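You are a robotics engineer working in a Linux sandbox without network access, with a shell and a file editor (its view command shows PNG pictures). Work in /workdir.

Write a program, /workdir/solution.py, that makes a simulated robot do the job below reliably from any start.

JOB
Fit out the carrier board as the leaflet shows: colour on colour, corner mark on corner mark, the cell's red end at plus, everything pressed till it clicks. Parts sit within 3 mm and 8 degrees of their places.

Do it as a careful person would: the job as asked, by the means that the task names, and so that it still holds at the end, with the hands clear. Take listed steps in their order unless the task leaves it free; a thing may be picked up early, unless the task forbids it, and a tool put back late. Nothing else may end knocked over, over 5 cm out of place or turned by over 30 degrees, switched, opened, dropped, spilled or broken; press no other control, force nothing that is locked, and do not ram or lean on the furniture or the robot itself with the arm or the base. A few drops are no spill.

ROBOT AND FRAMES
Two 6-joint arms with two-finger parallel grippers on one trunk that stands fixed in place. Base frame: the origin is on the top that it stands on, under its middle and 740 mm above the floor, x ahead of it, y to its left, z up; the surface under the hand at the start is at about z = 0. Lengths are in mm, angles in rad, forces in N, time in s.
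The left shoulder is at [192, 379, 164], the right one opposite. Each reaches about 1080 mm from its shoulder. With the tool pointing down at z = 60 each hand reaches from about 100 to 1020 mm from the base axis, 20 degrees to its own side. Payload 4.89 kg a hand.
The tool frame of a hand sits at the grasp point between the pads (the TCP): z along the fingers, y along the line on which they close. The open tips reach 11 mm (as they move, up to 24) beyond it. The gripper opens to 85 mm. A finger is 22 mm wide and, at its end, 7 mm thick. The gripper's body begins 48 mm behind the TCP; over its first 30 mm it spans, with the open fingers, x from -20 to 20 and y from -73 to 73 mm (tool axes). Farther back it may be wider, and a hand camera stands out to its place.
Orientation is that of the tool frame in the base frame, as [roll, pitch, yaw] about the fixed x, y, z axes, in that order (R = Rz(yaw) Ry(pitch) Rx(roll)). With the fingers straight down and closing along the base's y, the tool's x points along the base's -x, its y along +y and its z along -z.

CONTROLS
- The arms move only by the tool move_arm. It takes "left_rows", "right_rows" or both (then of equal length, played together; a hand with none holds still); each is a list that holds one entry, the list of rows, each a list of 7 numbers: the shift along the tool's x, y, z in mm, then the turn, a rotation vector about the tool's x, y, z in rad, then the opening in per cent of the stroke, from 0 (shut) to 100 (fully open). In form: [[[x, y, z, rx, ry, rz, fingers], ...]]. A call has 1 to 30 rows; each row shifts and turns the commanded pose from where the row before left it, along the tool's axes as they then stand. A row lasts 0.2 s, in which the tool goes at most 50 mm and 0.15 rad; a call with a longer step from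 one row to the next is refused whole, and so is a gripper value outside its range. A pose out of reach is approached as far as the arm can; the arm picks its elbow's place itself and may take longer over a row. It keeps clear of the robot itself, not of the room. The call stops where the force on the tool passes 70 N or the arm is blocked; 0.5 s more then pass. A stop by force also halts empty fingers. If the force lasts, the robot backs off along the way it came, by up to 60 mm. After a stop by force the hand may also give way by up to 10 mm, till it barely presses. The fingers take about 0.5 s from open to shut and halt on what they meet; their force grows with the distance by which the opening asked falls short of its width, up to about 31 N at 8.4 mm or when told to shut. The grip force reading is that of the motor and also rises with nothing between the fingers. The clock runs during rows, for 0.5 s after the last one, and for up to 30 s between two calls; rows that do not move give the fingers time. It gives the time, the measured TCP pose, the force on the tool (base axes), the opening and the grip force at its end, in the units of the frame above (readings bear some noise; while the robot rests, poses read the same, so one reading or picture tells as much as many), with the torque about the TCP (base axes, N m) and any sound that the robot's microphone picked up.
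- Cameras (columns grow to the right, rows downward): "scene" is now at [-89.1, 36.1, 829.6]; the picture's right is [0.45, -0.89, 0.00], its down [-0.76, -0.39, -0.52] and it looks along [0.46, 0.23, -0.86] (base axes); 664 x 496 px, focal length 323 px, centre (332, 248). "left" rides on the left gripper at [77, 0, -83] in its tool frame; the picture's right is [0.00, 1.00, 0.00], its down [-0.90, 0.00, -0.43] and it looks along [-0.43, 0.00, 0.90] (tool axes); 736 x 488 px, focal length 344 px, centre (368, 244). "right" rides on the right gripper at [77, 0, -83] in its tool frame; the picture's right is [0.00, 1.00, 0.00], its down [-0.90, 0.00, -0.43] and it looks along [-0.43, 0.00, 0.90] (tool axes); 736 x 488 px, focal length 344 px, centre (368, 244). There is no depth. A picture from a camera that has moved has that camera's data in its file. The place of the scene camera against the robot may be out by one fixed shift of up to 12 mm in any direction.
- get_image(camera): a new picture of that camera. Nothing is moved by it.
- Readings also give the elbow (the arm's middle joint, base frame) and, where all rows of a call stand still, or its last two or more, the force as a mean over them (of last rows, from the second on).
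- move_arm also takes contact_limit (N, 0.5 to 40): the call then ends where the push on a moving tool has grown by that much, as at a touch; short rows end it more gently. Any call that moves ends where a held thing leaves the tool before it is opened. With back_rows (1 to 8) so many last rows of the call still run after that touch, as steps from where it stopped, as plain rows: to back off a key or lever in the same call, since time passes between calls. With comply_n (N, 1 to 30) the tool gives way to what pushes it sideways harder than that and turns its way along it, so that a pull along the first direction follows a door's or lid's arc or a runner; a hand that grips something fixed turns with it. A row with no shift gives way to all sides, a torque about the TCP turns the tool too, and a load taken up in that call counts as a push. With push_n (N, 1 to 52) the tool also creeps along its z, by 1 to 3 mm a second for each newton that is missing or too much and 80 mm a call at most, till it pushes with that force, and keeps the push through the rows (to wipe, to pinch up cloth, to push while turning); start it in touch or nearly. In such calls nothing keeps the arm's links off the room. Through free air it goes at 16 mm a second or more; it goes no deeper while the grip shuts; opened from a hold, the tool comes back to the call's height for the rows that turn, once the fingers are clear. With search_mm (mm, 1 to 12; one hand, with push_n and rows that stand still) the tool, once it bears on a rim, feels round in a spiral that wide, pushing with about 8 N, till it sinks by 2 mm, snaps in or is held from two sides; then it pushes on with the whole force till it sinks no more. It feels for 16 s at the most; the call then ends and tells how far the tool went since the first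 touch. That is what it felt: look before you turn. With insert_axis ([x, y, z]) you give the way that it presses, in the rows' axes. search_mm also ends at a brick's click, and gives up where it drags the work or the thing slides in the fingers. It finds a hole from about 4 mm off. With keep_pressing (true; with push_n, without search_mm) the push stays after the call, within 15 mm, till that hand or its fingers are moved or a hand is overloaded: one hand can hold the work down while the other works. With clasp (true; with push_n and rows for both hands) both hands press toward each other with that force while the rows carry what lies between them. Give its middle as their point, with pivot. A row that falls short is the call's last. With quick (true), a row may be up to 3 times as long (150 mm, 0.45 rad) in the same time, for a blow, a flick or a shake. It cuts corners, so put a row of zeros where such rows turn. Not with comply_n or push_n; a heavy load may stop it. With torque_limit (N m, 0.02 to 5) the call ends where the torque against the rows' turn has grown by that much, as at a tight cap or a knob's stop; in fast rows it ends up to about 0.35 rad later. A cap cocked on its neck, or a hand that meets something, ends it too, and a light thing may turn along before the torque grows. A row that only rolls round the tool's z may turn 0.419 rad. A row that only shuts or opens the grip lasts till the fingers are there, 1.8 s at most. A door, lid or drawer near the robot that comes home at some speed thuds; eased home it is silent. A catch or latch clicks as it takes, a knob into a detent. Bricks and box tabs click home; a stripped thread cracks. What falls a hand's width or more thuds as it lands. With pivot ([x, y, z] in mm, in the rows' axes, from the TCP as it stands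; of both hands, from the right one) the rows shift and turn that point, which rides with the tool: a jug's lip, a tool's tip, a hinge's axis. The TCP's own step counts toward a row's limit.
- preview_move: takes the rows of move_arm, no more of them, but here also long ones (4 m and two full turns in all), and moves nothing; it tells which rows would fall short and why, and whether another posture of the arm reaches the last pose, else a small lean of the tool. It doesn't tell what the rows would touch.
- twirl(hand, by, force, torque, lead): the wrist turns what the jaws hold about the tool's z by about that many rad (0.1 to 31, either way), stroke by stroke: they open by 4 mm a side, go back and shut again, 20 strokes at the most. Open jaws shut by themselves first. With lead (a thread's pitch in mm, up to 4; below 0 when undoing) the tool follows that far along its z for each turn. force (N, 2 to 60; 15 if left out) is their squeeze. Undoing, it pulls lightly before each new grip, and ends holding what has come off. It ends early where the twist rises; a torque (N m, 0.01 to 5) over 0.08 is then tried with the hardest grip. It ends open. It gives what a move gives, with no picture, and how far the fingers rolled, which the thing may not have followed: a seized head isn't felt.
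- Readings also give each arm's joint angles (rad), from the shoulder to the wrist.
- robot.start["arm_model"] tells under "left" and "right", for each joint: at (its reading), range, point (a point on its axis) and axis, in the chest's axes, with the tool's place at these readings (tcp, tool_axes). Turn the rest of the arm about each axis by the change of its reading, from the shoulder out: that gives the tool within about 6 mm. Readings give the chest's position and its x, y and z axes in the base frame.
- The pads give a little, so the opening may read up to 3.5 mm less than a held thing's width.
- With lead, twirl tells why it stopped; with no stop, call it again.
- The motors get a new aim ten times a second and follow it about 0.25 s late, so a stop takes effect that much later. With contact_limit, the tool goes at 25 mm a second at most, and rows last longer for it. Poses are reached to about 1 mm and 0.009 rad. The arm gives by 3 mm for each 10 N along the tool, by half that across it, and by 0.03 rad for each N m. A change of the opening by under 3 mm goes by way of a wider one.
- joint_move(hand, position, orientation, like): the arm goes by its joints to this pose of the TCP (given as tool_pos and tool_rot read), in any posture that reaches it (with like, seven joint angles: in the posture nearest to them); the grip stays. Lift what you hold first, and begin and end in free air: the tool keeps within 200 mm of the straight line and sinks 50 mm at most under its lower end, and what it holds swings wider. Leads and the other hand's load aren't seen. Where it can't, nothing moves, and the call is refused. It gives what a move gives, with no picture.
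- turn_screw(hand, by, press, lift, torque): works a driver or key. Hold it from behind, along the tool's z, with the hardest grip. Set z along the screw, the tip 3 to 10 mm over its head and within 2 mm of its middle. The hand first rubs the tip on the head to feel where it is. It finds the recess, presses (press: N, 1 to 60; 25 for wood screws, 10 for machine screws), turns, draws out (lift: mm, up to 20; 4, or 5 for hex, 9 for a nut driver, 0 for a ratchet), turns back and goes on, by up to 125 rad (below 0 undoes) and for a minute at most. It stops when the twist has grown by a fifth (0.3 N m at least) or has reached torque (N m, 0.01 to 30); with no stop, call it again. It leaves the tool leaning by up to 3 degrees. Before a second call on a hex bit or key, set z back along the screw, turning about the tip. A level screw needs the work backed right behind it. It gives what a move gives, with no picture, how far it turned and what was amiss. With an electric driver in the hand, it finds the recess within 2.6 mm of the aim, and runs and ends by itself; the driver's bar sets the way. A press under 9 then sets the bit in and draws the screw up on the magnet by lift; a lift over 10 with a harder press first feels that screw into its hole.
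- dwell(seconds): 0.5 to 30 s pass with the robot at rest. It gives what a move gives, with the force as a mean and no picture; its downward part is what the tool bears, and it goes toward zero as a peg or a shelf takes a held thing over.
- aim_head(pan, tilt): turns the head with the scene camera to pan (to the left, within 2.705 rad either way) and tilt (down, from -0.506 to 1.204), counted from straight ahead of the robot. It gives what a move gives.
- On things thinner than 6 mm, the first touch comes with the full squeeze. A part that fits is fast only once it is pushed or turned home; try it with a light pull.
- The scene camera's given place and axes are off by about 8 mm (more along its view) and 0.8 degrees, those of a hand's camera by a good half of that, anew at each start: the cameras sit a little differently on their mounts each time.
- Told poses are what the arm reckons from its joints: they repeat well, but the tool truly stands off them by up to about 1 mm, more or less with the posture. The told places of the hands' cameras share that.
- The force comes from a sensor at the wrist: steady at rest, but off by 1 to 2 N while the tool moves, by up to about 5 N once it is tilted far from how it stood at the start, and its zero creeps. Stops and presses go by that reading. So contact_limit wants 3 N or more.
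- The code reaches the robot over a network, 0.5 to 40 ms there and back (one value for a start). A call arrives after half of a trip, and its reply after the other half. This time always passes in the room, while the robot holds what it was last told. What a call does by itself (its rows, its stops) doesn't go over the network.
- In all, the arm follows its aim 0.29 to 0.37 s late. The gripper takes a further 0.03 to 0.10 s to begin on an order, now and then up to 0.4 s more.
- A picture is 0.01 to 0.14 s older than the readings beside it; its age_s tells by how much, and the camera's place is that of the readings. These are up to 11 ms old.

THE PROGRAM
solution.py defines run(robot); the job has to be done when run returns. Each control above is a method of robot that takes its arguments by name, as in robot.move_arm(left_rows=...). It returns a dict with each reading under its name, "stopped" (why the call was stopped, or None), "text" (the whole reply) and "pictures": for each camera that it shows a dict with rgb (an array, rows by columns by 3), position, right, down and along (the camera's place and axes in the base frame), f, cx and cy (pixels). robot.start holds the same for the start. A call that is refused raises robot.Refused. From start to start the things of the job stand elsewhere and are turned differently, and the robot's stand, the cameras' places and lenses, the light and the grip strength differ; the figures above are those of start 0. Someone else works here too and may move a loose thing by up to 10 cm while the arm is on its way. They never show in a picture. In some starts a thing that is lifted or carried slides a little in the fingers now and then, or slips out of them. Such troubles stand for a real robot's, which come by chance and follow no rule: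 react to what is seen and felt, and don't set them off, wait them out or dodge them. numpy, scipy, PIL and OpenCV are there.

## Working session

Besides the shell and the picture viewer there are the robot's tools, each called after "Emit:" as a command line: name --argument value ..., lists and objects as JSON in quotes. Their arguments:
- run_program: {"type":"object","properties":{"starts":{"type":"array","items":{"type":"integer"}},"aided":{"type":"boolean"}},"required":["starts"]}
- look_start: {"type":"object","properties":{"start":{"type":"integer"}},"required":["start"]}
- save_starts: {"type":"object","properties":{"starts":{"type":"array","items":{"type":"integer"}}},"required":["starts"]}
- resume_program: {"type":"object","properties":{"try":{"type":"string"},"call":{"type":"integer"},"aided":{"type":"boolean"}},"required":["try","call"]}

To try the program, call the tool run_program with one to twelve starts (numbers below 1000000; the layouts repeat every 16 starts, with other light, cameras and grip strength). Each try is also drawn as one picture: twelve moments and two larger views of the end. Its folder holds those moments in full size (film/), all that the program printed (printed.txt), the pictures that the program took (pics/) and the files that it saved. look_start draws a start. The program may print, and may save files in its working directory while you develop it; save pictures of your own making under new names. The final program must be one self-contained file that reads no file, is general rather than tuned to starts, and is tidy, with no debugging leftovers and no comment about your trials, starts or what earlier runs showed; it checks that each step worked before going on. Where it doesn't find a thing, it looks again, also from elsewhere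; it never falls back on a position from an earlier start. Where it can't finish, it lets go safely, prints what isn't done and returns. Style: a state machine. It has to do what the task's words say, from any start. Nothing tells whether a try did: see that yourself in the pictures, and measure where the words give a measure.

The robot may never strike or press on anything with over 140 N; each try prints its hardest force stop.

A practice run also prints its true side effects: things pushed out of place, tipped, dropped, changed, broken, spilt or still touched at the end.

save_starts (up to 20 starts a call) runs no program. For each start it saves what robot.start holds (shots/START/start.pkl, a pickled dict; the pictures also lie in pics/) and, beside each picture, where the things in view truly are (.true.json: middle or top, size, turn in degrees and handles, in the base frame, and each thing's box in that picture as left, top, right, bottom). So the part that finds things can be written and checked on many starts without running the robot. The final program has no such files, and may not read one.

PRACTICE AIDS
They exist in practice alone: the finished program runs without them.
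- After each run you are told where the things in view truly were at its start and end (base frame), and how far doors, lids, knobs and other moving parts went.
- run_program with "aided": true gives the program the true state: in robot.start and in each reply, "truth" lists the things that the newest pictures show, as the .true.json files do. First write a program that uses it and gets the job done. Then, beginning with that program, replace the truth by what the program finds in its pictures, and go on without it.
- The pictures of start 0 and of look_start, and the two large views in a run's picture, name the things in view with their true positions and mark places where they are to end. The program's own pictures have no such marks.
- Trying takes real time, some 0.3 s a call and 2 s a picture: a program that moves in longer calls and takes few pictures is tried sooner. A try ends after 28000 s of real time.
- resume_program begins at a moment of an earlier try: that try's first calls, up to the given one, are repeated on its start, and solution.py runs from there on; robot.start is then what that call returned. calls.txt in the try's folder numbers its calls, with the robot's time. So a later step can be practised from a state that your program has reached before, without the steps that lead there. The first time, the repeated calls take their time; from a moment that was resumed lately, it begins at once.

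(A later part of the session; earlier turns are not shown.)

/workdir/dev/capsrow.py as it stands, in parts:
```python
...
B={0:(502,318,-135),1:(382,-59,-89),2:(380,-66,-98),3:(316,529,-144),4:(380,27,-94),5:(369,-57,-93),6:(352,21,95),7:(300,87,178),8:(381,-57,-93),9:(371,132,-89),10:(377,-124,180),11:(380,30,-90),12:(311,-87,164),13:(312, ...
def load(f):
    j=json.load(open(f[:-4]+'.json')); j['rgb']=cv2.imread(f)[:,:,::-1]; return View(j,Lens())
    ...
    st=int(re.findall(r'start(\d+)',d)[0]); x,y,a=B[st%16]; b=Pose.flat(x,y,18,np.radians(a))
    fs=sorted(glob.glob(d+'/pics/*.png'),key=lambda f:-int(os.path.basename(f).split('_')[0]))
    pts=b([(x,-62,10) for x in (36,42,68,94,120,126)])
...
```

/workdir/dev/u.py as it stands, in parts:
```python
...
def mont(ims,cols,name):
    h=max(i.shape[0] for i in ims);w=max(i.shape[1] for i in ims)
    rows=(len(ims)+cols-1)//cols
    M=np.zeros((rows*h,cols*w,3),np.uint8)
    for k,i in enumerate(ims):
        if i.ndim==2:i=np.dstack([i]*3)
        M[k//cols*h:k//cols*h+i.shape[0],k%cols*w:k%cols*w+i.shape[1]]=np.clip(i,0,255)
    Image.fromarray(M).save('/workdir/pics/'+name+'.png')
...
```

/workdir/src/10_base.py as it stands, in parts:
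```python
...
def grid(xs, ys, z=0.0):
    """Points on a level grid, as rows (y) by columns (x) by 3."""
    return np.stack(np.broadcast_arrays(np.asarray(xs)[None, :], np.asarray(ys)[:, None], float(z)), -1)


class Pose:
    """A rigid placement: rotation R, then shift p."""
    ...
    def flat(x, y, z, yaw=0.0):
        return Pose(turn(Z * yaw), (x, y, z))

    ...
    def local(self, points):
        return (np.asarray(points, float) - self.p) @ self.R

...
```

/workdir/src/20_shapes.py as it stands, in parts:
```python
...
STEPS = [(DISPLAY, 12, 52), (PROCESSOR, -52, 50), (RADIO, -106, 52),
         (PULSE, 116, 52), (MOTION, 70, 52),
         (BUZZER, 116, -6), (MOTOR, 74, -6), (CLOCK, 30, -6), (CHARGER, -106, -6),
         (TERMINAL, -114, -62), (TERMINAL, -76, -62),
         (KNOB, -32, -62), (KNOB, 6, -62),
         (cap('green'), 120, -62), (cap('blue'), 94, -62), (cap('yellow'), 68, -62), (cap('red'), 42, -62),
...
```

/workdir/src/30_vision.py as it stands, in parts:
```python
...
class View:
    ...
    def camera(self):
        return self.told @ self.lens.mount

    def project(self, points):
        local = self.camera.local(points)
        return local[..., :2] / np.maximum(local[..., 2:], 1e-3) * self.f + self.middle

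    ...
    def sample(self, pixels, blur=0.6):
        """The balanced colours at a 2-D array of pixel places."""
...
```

View /workdir/runs/041_start218/film.png

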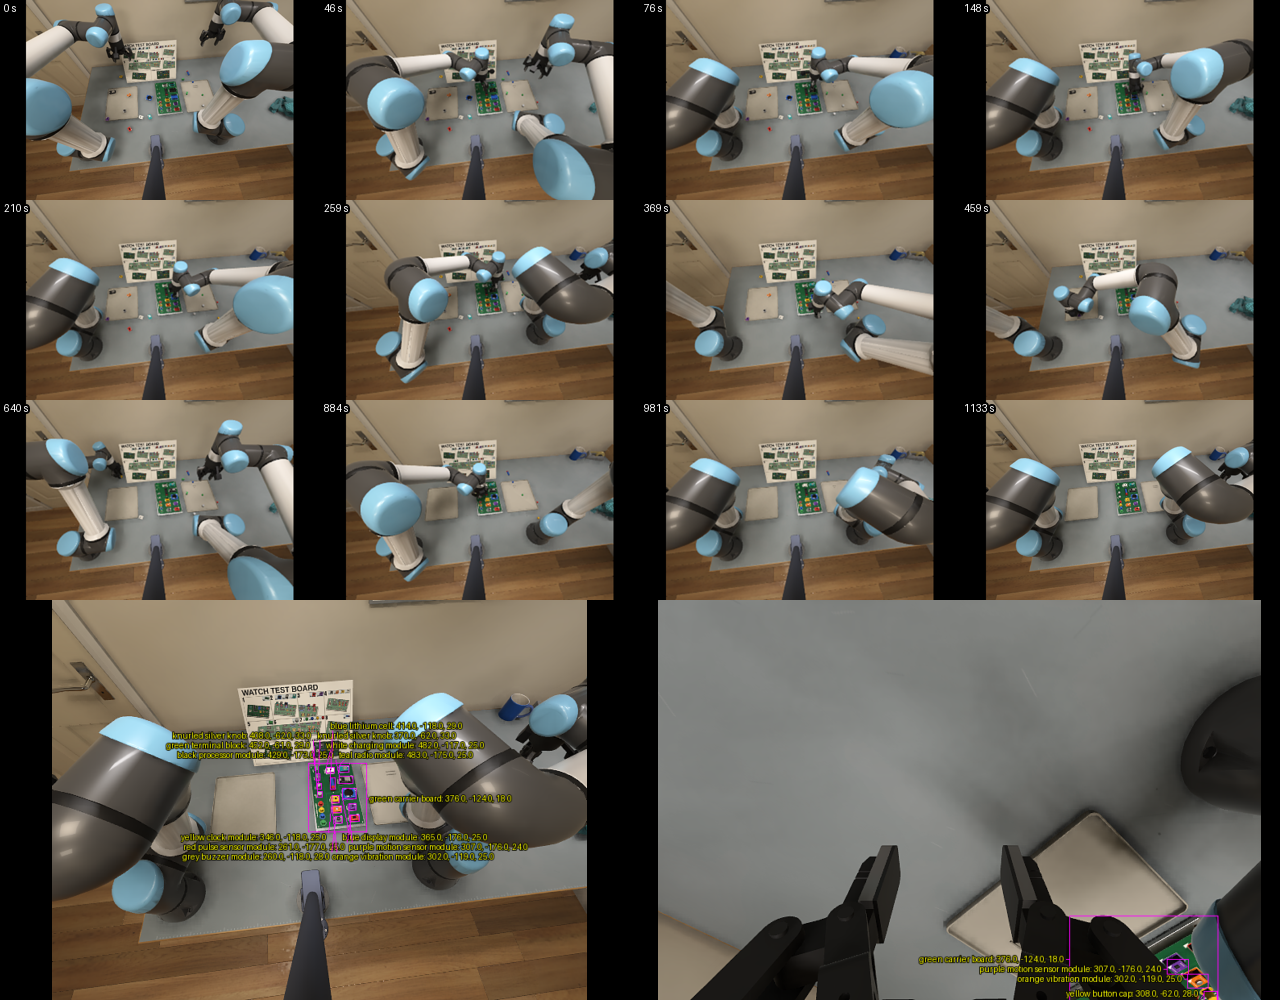

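View /workdir/runs/041_start218/pics/723_right.png

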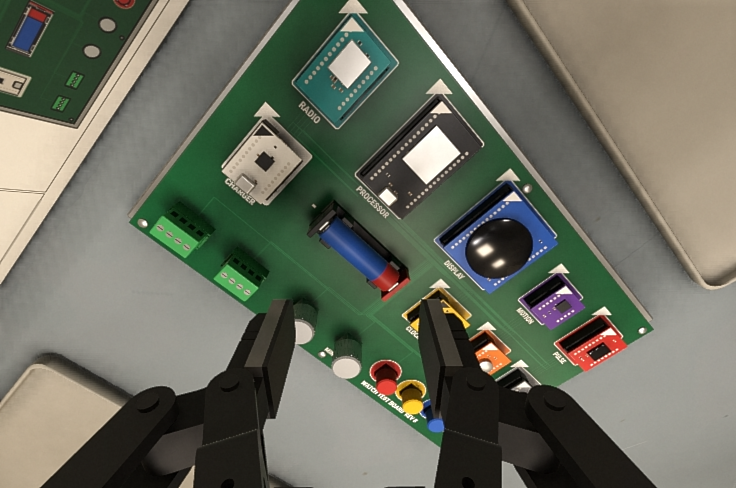

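```bash
cd /workdir/dev && cat > chk227.py <<'E'
from capsrow import *
ims=[]
for st,idx in ((227,4),):
    d=f'/workdir/runs/041_start{st}'; x,y,a=B[st%16]; b=Pose.flat(x,y,18,np.radians(a))
    fs=sorted(glob.glob(d+'/pics/*.png'),key=lambda f:-int(os.path.basename(f).split('_')[0]))
    k,x,y=[s for s in STEPS if 'pulse' in s[0].name][0]; c=b((x,y,14)); n=0
    for f in fs:
        v=load(f); u=v.project(c)
        if 25<u[0]<711 and 22<u[1]<280 and 50<v.camera.local(c)[2]<330:
            im=np.clip(v.sample(v.project(b(grid(x+np.linspace(-32,32,260),y-np.linspace(-32,32,260),10))),.3)*1.4,0,255).astype(np.uint8); cv2.putText(im,os.path.basename(f),(2,14),0,.5,(255,255,0),1); ims.append(im); n+=1
            if n==4: break
mont(ims,4,'a')
E
python chk227.py; cd ..; wc -l runs/041_start216/calls.txt; ls runs/041_start216/pics | grep png | tr '\n' ' '; sed -n 1,5p runs/041_start216/calls.txt
```

```text
777 runs/041_start216/calls.txt
000_left.png 000_right.png 000_scene.png 003_left.png 007_left.png 011_right.png 015_left.png 020_left.png 024_right.png 027_left.png 031_left.png 034_left.png 038_left.png 045_right.png 049_right.png 052_right.png 056_right.png 060_right.png 067_left.png 070_left.png 074_left.png 083_left.png 090_left.png 099_left.png 103_left.png 106_left.png 109_left.png 117_left.png 124_left.png 133_left.png 136_left.png 140_left.png 143_left.png 151_left.png 157_left.png 167_left.png 171_left.png 174_left.png 177_left.png 186_left.png 192_left.png 201_left.png 207_right.png 210_right.png 213_right.png 221_right.png 227_right.png 236_right.png 239_left.png 242_left.png 247_left.png 256_left.png 263_left.png 271_left.png 274_left.png 278_left.png 282_left.png 291_left.png 297_left.png 305_left.png 309_left.png 312_left.png 319_right.png 326_right.png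 332_right.png 341_right.png 344_right.png 347_right.png 350_right.png 357_right.png 364_right.png 374_right.png 377_right.png 380_right.png 384_right.png 391_right.png 397_right.png 406_right.png 409_right.png 412_right.png 415_right.png 422_right.png 429_right.png 437_right.png 440_right.png 443_right.png 446_right.png 453_right.png 463_right.png 466_right.png 469_right.png 472_right.png 475_right.png 479_right.png 482_right.png 485_right.png 488_right.png 491_right.png 494_right.png 497_right.png 502_right.png 505_right.png 508_right.png 511_right.png 527_right.png 530_right.png 547_right.png 550_right.png 566_right.png 569_right.png 585_right.png 588_right.png 604_right.png 607_right.png 627_right.png 630_right.png 646_right.png 649_right.png 652_right.png 656_right.png 669_right.png 672_right.png 675_right.png 682_right.png 692_right.png 695_right.png 698_right.png 701_right.png 708_right.png 717_right.png 720_right.png 723_right.png 726_right.png 734_right.png 743_right.png 746_right.png 749_right.png 752_right.png 759_right.png 769_right.png 772_right.png 775_right.png 778_right.png 785_right.png 794_right.png 797_right.png 800_right.png 803_right.png 810_right.png 817_right.png 825_right.png 1 2.9 s preview_move
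2 5.0 s move_arm
3 5.0 s get_image
4 5.4 s preview_move
5 8.1 s move_arm
```

View /workdir/pics/a.png

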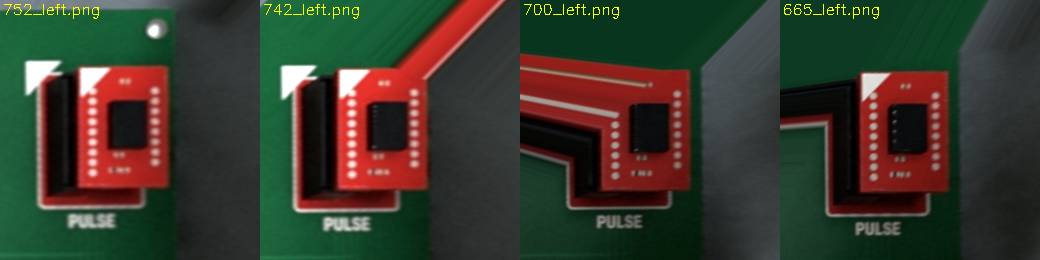

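```bash
cd /workdir && cat src/40_arms.py
```

```text
# ---------------------------------------------------------------------------------------------
# The arms
# ---------------------------------------------------------------------------------------------

SHOULDER_HEIGHT, UPPER_ARM, FOREARM, WRIST_LINK, TOOL_LENGTH = 164.0, 425.0, 392.2, 100.0, 242.0
UPPER_ARM_SIDE, FOREARM_SIDE, TOOL_SIDE = 138.0, 7.0, 134.0     # inward from the plane through the base's axis
STROKE = 85.0
ROLL_LIMIT = 2.98
GIVE = 0.35             # of the arm, for each newton with which it presses
CAMERA_IN_TOOL = Pose(turn(Y * -0.445) @ np.column_stack([Y, -X, Z]), (77, 0, -83))
CLUTTER_TOP = 43.0      # nothing on the board or in the trays stands higher

# The robot is modelled as balls (x, y, z, radius); these are the head's mast.
MAST = np.array([[0, 0, 0, 64], [0, 0, 50, 62], [0, 0, 120, 55], [12, 0, 190, 55]]
                + [[35 - 0.26 * z, 0, z, 36] for z in range(240, 860, 40)], float)
# Balls in the tool's frame that the robot itself keeps off its upper arm (the first two) and its pedestals (the last).
HAND_GUARD = np.array([[0, -40, -35, 67], [0, 40, -35, 67], [0, 0, 0, 41]], float)
DOWN = np.diag([1.0, -1.0, -1.0])


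class Trouble(Exception):
    """A step did not go as planned."""


def ball_gap(a, b):
    """The least gap between two sets of balls, each (..., count, 4)."""
    a, b = a[..., :, None, :], b[..., None, :, :]
    return (norm(a[..., :3] - b[..., :3]) - a[..., 3] - b[..., 3]).min((-1, -2))


def behind_balls(eye, points, balls):
    """Which points the balls hide from the eye."""
    sight, centres = points - eye, balls[:, :3] - eye
    along = np.clip(unit(sight) @ centres.T, 0, norm(sight)[..., None])
    nearest = dot(centres, centres) - 2 * along * (unit(sight) @ centres.T) + along ** 2
    return (nearest < balls[:, 3] ** 2).any(-1)


class Posture:
    """How an arm stands, elbow up, for a batch of TCP places and directions of the fingers."""

    def __init__(self, arm, places, directions):
        self.arm, self.places, self.directions = arm, places, directions
        self.wrist = places - TOOL_LENGTH * directions
        east, north, _ = (self.wrist - arm.shoulder).T
        radius = np.maximum(np.hypot(east, north), TOOL_SIDE + 1)
        self.heading = wrap(np.arctan2(north, east) + arm.sign * np.arcsin(TOOL_SIDE / radius))
        ahead = np.column_stack([np.cos(self.heading), np.sin(self.heading), 0 * radius])
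        self.inward = arm.sign * np.cross(ahead, Z)
        self.link = unit(arm.sign * np.cross(self.inward, directions))
        self.knuckle = self.wrist - WRIST_LINK * self.link - TOOL_SIDE * self.inward
        out, up = dot(self.knuckle - arm.shoulder, ahead), self.knuckle[:, 2] - SHOULDER_HEIGHT
        self.stretch = np.hypot(out, up)
        cosine = (UPPER_ARM ** 2 + self.stretch ** 2 - FOREARM ** 2) / (2 * UPPER_ARM * self.stretch)
        rake = np.arctan2(out, up) - np.arccos(np.clip(cosine, -1, 1))
        self.elbow = arm.shoulder + UPPER_ARM * (np.sin(rake)[:, None] * ahead + np.cos(rake)[:, None] * Z)
        self.valid = ((radius > 165) & (abs(self.heading) < 2.9) & (self.stretch > 156) & (self.stretch < 808)
                      & (rake > -1.5) & (abs(dot(self.inward, directions)) < 0.9))

    def rolls(self, rotations):
        """The last joint's angles for these orientations of the tool."""
        x = rotations[:, :, 0]
        return np.arctan2(dot(x, np.cross(self.link, self.directions)), -dot(x, self.link))

    def rotations(self, rolls):
        x = np.sin(rolls)[:, None] * np.cross(self.link, self.directions) - np.cos(rolls)[:, None] * self.link
        return np.stack([x, np.cross(self.directions, x), self.directions], -1)

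    def links(self):
        """Balls round the shoulder and upper arm, and round the rest of the arm down to the wrist."""
        def chain(a, a_side, b, b_side, count, radius):
            share = np.linspace(0, 1, count)[:, None]
            centres = (a + a_side * self.inward)[:, None] * (1 - share) + (b + b_side * self.inward)[:, None] * share
            return np.concatenate([centres, np.full((*centres.shape[:2], 1), radius)], -1)

        shoulder, elbow, knuckle, wrist = self.arm.shoulder, self.elbow, self.knuckle, self.wrist
        upper = [chain(shoulder, 0, shoulder, 150, 4, 72),
                 chain(shoulder, UPPER_ARM_SIDE, elbow, UPPER_ARM_SIDE, 9, 56)]
        lower = [chain(elbow, 150, elbow, 0, 3, 72), chain(elbow, FOREARM_SIDE, knuckle, FOREARM_SIDE, 8, 50),
                 chain(knuckle, 0, knuckle, TOOL_SIDE, 3, 56), chain(wrist, 0, wrist + 90 * self.directions, 0, 3, 54)]
        return np.concatenate(upper, 1), np.concatenate(lower, 1)


class Arm:
    """One arm with its hand and camera."""

    def __init__(self, robot, side):
        self.robot, self.side, self.reading = robot, side, robot.start
        self.sign = 1 if side == 'left' else -1
        self.shoulder = np.append(robot.start['arm_model'][side]['point'][0][:2], SHOULDER_HEIGHT)
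        self.pedestal = np.array([[*self.shoulder[:2], z, 82] for z in (0, 55, 110, 165)])
        self.lens = Lens()
        self.opening = STROKE           # the opening asked for
        self.load = np.zeros((0, 3))    # corners of the held part, in the tool's frame
        self.aim = self.pose.p          # where the TCP has been told to be; it follows that in steps of 1 mm
        self.clicked = False

    @property
    def pose(self):
        angles = self.reading[self.side + '_tool_rot']
        return Pose(Rotation.from_euler('xyz', angles).as_matrix(), self.reading[self.side + '_tool_pos'])

    @property
    def force(self):
        return np.array(self.reading[self.side + '_force'])

    @property
    def width(self):
        return self.reading[self.side + '_grip_width']

    def posture(self, poses):
        return Posture(self, np.array([pose.p for pose in poses]), np.array([pose.R[:, 2] for pose in poses]))

    def rolls(self, poses):
        return self.posture(poses).rolls(np.array([pose.R for pose in poses]))

    def hand_balls(self, poses, opening=None):
        """Balls round the gripper's body, the camera, the fingers and the held part, for each pose."""
        opening = max(self.opening, self.width) if opening is None else opening
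        tip, half = finger_reach(min(opening, STROKE)), opening / 2
        balls = [(0, 0, -120, 46), (0, 0, -85, 44), (82, 0, -94, 34), (55, 0, -130, 25)]
        for side in (-1, 1):
            balls += [(0, side * 48, -62, 30), (0, side * (half + 20), tip - 60, 28),
                      (0, side * (half + 7), tip - 35, 16), (0, side * (half + 6), tip - 14, 15)]
        balls = np.array(balls + [(*corner, 0) for corner in self.load], float)
        return np.array([np.column_stack([pose(balls[:, :3]), balls[:, 3]]) for pose in poses])

    def balls(self, poses):
        return np.concatenate([*self.posture(poses).links(), self.hand_balls(poses)], 1)

    @property
    def body(self):
        return self.balls([self.pose])[0]

    def line(self, start, end, pace):
        """Poses along a straight move, at most pace mm apart, that do not roll the wrist through its stop."""
        rolls, lean = self.rolls([start, end]), rotvec(swing(start.R[:, 2], end.R[:, 2]))
        swept = np.ptp(rolls) + norm(lean) + 1.5 * np.ptp(self.posture([start, end]).heading)
        count = int(max(norm(end.p - start.p) / pace, swept / 0.135)) + 1
        share = np.arange(1, count + 1)[:, None] / count
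        posture = Posture(self, start.p + share * (end.p - start.p), turn(share * lean) @ start.R[:, 2])
        return list(map(Pose, posture.rotations(rolls[0] + share[:, 0] * (rolls[1] - rolls[0])), posture.places))

    def rows(self, poses):
        """The rows of move_arm that lead from the present pose through the given ones."""
        rows, before = [], Pose(self.pose.R, self.aim)
        for pose in poses:
            spin = rotvec(before.R.T @ pose.R)
            count = int(norm(spin) / 0.149) + 1
            for k in range(count):
                shift = (pose.p - before.p) / count @ before.R @ turn(spin * k / count)
                rows.append([*map(float, shift), *map(float, spin / count), float(self.opening / STROKE * 100)])
            before = pose
        return rows

    def can_follow(self, poses, onward=()):
        """Whether the robot, by its own account, gets along a path and then on through a few more poses."""
        rows, before = [], self.pose
        for pose in [*poses[::-1][::len(poses) // (30 - len(onward)) + 1][::-1], *onward]:
            step = before.inverse @ pose
            rows.append([*map(float, step.p), *map(float, rotvec(step.R)), float(self.opening / STROKE * 100)])
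            before = pose
        return 'fall short' not in self.robot.preview_move(**{self.side + '_rows': [rows]})['text']

    def follow(self, poses, rest=0, **options):
        """Move through poses, then rest for some rows. Gives why the move was stopped, or None."""
        rows, stopped = self.rows(poses + poses[-1:] * rest), None
        while rows and not stopped:
            self.reading, rows = self.robot.move_arm(**{self.side + '_rows': [rows[:30]]}, **options), rows[30:]
            self.clicked |= 'snap' in self.reading['text']
            stopped = self.reading['stopped'] or ('out of reach' if 'out of reach' in self.reading['text'] else None)
        off = self.pose.p - poses[-1].p
        self.aim = poses[-1].p + off * (1 if stopped or norm(off) > 1.3 else 0.35)
        return stopped

    def slide(self, goal, pace, **options):
        stopped = self.follow(self.line(self.pose, goal, pace), **options)
        if stopped and 'left the tool' in stopped and not len(self.load):   # the fingers came off what they pressed
            stopped = self.follow(self.line(self.pose, goal, pace), **options)
        return stopped

    def grip(self, opening):
        self.opening = float(np.clip(opening, 0, STROKE))
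        self.follow([Pose(self.pose.R, self.aim)], rest=2)

    def press(self, force, **options):
        """Bear straight down with a force; then ease off, giving way sideways as the arm unbends."""
        def bear(push, **manner):
            self.follow([Pose(self.pose.R, self.aim)], rest=5, push_n=float(push),
                        insert_axis=list(map(float, -self.pose.R[2])), **manner)
            return self.clicked

        if bear(force, **options) != bear(2, comply_n=1.5):     # what clicks only as the hand yields is not quite down
            bear(force, comply_n=2)
            bear(2, comply_n=1.5)
        self.aim = self.pose.p - Z * GIVE * max(0, self.force[2])


class Workspace:
    """Both arms and what they have to keep clear of."""

    def __init__(self, robot):
        self.robot = robot
        self.arms = [Arm(robot, 'left'), Arm(robot, 'right')]
        self.furniture = self.berth = None

    def furnish(self, leaflet, berth):
        """Place the leaflet and the wall, and say how wide a berth to give them."""
        self.furniture, self.berth = Solid([prism.placed(leaflet) for prism in (EASEL, *WALLS)]), berth

    def other(self, arm):
        return self.arms[arm is self.arms[0]]

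    def upward(self, tool):
        """The way out of the clutter, per mm of rise: straight up, but close to a pedestal back along the fingers."""
        cramped = min(norm((tool.p - arm.shoulder)[:2]) for arm in self.arms) < 145
        way = Z - cramped * tool.R[:, 2]
        return way / way[2]

    def approach(self, tool):
        """The direction from which the fingers come: from above, along their pads."""
        way, closing = self.upward(tool), tool.R[:, 1]
        return unit(way - closing * (way @ closing))

    def clearance(self, arm, poses, deck=CLUTTER_TOP, opening=None):
        """Room to spare at each pose, the other arm's moving links aside; below zero where it cannot be."""
        posture = arm.posture(poses)
        (upper, lower), hand = posture.links(), arm.hand_balls(poses, opening)
        moving = np.concatenate([upper[:, 4:], lower, hand], 1)
        guard = np.array([np.column_stack([pose(HAND_GUARD[:, :3]), HAND_GUARD[:, 3]]) for pose in poses])
        room = np.min([(self.furniture.distance(moving[..., :3]) - moving[..., 3]).min(1) - self.berth,
                       ball_gap(moving, np.vstack([MAST, self.other(arm).pedestal])) - 8,
                       ball_gap(hand, arm.pedestal) - 8, ball_gap(hand, upper) - 10,
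                       ball_gap(guard[:, :2], upper[:, 4:]), ball_gap(guard[:, :2], upper[:, :4]) + 28,
                       ball_gap(guard[:, 2:], np.vstack([each.pedestal for each in self.arms])),
                       ball_gap(lower[:, -3:], upper) - 35, ball_gap(hand, lower[:, :11])], 0)
        free = posture.valid & (abs(arm.rolls(poses)) < ROLL_LIMIT) & ((hand[..., 2] - hand[..., 3]).min(1) > deck)
        return np.where(free & ((lower[..., 2] - lower[..., 3]).min(1) > CLUTTER_TOP), room, -np.inf)

    def routes(self, arm, goal, pace, obstacle=None):
        """Clear paths to a pose: the straight one, then detours that have room, the shorter ones first."""
        start = arm.pose
        hands = arm.hand_balls([start, goal])
        shortfall = np.maximum(0, CLUTTER_TOP + 2 - (hands[..., 2] - hands[..., 3]).min(1))
        first, last = start.shifted(Z * shortfall[0]), goal.shifted(Z * shortfall[1])

        def room(poses):
            spare = self.clearance(arm, poses)
            return spare if obstacle is None else np.minimum(spare, ball_gap(arm.balls(poses), obstacle) - 15)

        at_ends = np.nan_to_num(room([first, last]), neginf=0)
        for corners in self.detours(arm, first, last):
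            path = [pose for a, b in itertools.pairwise([first, *corners, last]) for pose in arm.line(a, b, pace)]
            leeway = np.minimum(*(spare - 4 + 0.08 * norm(np.array([pose.p for pose in path]) - end.p)
                                  for spare, end in zip(at_ends, (first, last))))
            if (room(path) >= np.minimum(leeway, 10)).all():
                yield ((arm.line(start, first, pace) if shortfall[0] else []) + path
                       + (arm.line(last, goal, pace) if shortfall[1] else []))

    @staticmethod
    def detours(arm, first, last):
        """Lists of poses to go by, the shorter ways first. At a corner the wrist makes its whole turn."""
        yield []
        span = np.array([-400, -250, -130, -50, 0, 50, 130, 250, 400])
        spots = np.vstack([(grid(span, span, rise) + hub).reshape(-1, 3) for rise in (0, 40, 150, 320)
                           for hub in (first.p, (first.p + last.p) / 2, last.p)])
        length = norm(spots - first.p) + norm(spots - last.p) + (4 if len(arm.load) else 0.2) * spots[:, 2]
        directions, rolls = np.array([first.R[:, 2], last.R[:, 2]]), arm.rolls([first, last])
        for spot in spots[np.argsort(length)]:
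            posture = Posture(arm, np.array([spot, spot]), directions)
            if posture.valid.all():
                yield [Pose(rotation, spot) for rotation in posture.rotations(rolls)]

    def park(self, arm, keep_off, pace=45):
        """Swing an arm outward, to where it is well clear of the given balls. Gives whether it got there."""
        headings = arm.sign * np.arange(-1.6, 2.7, 0.2)
        places = np.array([arm.shoulder + (radius * np.cos(heading), radius * np.sin(heading), rise)
                           for heading in headings for radius in (340, 480) for rise in (60, 220)])
        posture = Posture(arm, places, np.tile(-Z, (len(places), 1)))
        poses = list(map(Pose, posture.rotations(np.full(len(places), np.clip(arm.rolls([arm.pose]), -2, 2))), places))
        gap = np.array([ball_gap(balls, keep_off) for balls in arm.balls(poses)])
        cost = abs(arm.sign * posture.heading - 1.2) - np.minimum(gap, 80) / 40 + places[:, 2] / 1000
        usable = (gap > 20) & (self.clearance(arm, poses) > 15)
        for index in [index for index in np.argsort(cost) if usable[index]][:6]:
            paths = itertools.islice(self.routes(arm, poses[index], pace, self.other(arm).body), 0, 40, 4)
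            path = next(filter(arm.can_follow, paths), None)
            if path and not arm.follow(path):
                return True
        return False

    def make_way(self, arm, poses, sight=None):
        """Get the other arm clear of this one at all these poses, and of its line of sight. Gives whether it is."""
        swept = arm.balls(poses[::-2]).reshape(-1, 4)
        if sight is not None:
            beam = np.linspace(poses[-1](CAMERA_IN_TOOL.p), sight, 10)
            swept = np.vstack([swept, np.column_stack([beam, np.zeros(10)])])
        return ball_gap(swept, self.other(arm).body) >= 18 or self.park(self.other(arm), swept)

    def travel(self, arm, goal, pace=45, sight=None, onward=(), may_yield=True):
        """Bring a hand through free air to a pose from which it can go onward. Gives why it was stopped, or None."""
        for path in itertools.islice(self.routes(arm, goal, pace), 0, 48, 4):
            if not self.make_way(arm, path, sight):
                if may_yield and self.park(arm, self.other(arm).body, pace):    # it had the other one shut in
                    return self.travel(arm, goal, pace, sight, onward, may_yield=False)
                break
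            if arm.can_follow(path, onward):
                return arm.follow(path, rest=2)
        raise Trouble(f'the {arm.side} arm finds no clear way')

    def viewpoints(self, arm, target, distance, spots):
        """Tool poses that show the target at one of these spots of the hand's picture, and a cost for each."""
        outward = unit((target - arm.shoulder) * (1, 1, 0))
        in_tool = CAMERA_IN_TOOL(unit(np.column_stack([spots, np.ones(len(spots))])) * distance)
        rotations = [swing(-Z, unit(lean * outward - Z)) @ turn(Z * step * PI / 8) @ DOWN
                     for lean in (0, -0.35, 0.35, 0.8) for step in range(16)]
        poses = [Pose(rotation, target - rotation @ offset) for rotation in rotations for offset in in_tool]
        room = self.clearance(arm, poses)
        cost = 0.25 * abs(arm.rolls(poses) - arm.rolls([arm.pose])) + np.maximum(0, 30 - room) / 20
        fixed = np.vstack([MAST] + [each.pedestal for each in self.arms])
        options = []
        for pose, spare, price, links in zip(poses, room, cost, np.concatenate(arm.posture(poses).links(), 1)):
            beam = np.linspace(target + Z * 10, pose(CAMERA_IN_TOOL.p), 8)[1:]
            if (spare > 6 and ball_gap(np.column_stack([beam, np.zeros(7)]), np.vstack([fixed, links])) > 15
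                    and self.furniture.distance(beam).min() > 5):
                options.append((price + 3 * norm(pose.R[:2, 2]) + norm(pose.p - arm.pose.p) / 1000, pose))
        return options

    def view(self, picture, lens, arm=None):
        """A picture as a View that knows what the robot hides in it."""
        view = View(picture, lens)
        height, width = view.hidden.shape
        eye = view.camera.p
        ground = view.ground(grid(np.arange(1.5, width, 4), np.arange(1.5, height, 4))[..., :2], 0)
        balls = [MAST] + [each.pedestal for each in self.arms]
        balls += [np.concatenate(each.posture([each.pose]).links(), 1)[0] if each is arm else each.body
                  for each in self.arms]
        balls = np.vstack(balls) * (1, 1, 1, 0.92)
        hidden = behind_balls(eye, ground, balls[norm(balls[:, :3] - eye) > balls[:, 3] + (0 if arm else 150)])
        if arm:
            opening = round(arm.width)
            hidden |= hand_shape(opening, opening).cast(arm.pose.local(eye), arm.pose.local(ground))[1] != BACKGROUND
        view.hidden = cv2.resize(hidden.astype(np.uint8), (width, height), interpolation=cv2.INTER_NEAREST)
        return view

    def look(self, arm):
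        return self.view(self.robot.get_image(camera=arm.side)['pictures'][arm.side], arm.lens, arm)

    def look_from(self, arm, options, target):
        """Take a picture from the cheapest of the viewpoints that the arm gets to."""
        for _, pose in sorted(options, key=lambda option: option[0])[:30:6]:
            try:
                if not self.travel(arm, pose, sight=target):
                    return self.look(arm)
            except Trouble:
                continue
        raise Trouble(f'the {arm.side} camera finds no place to look from')
```

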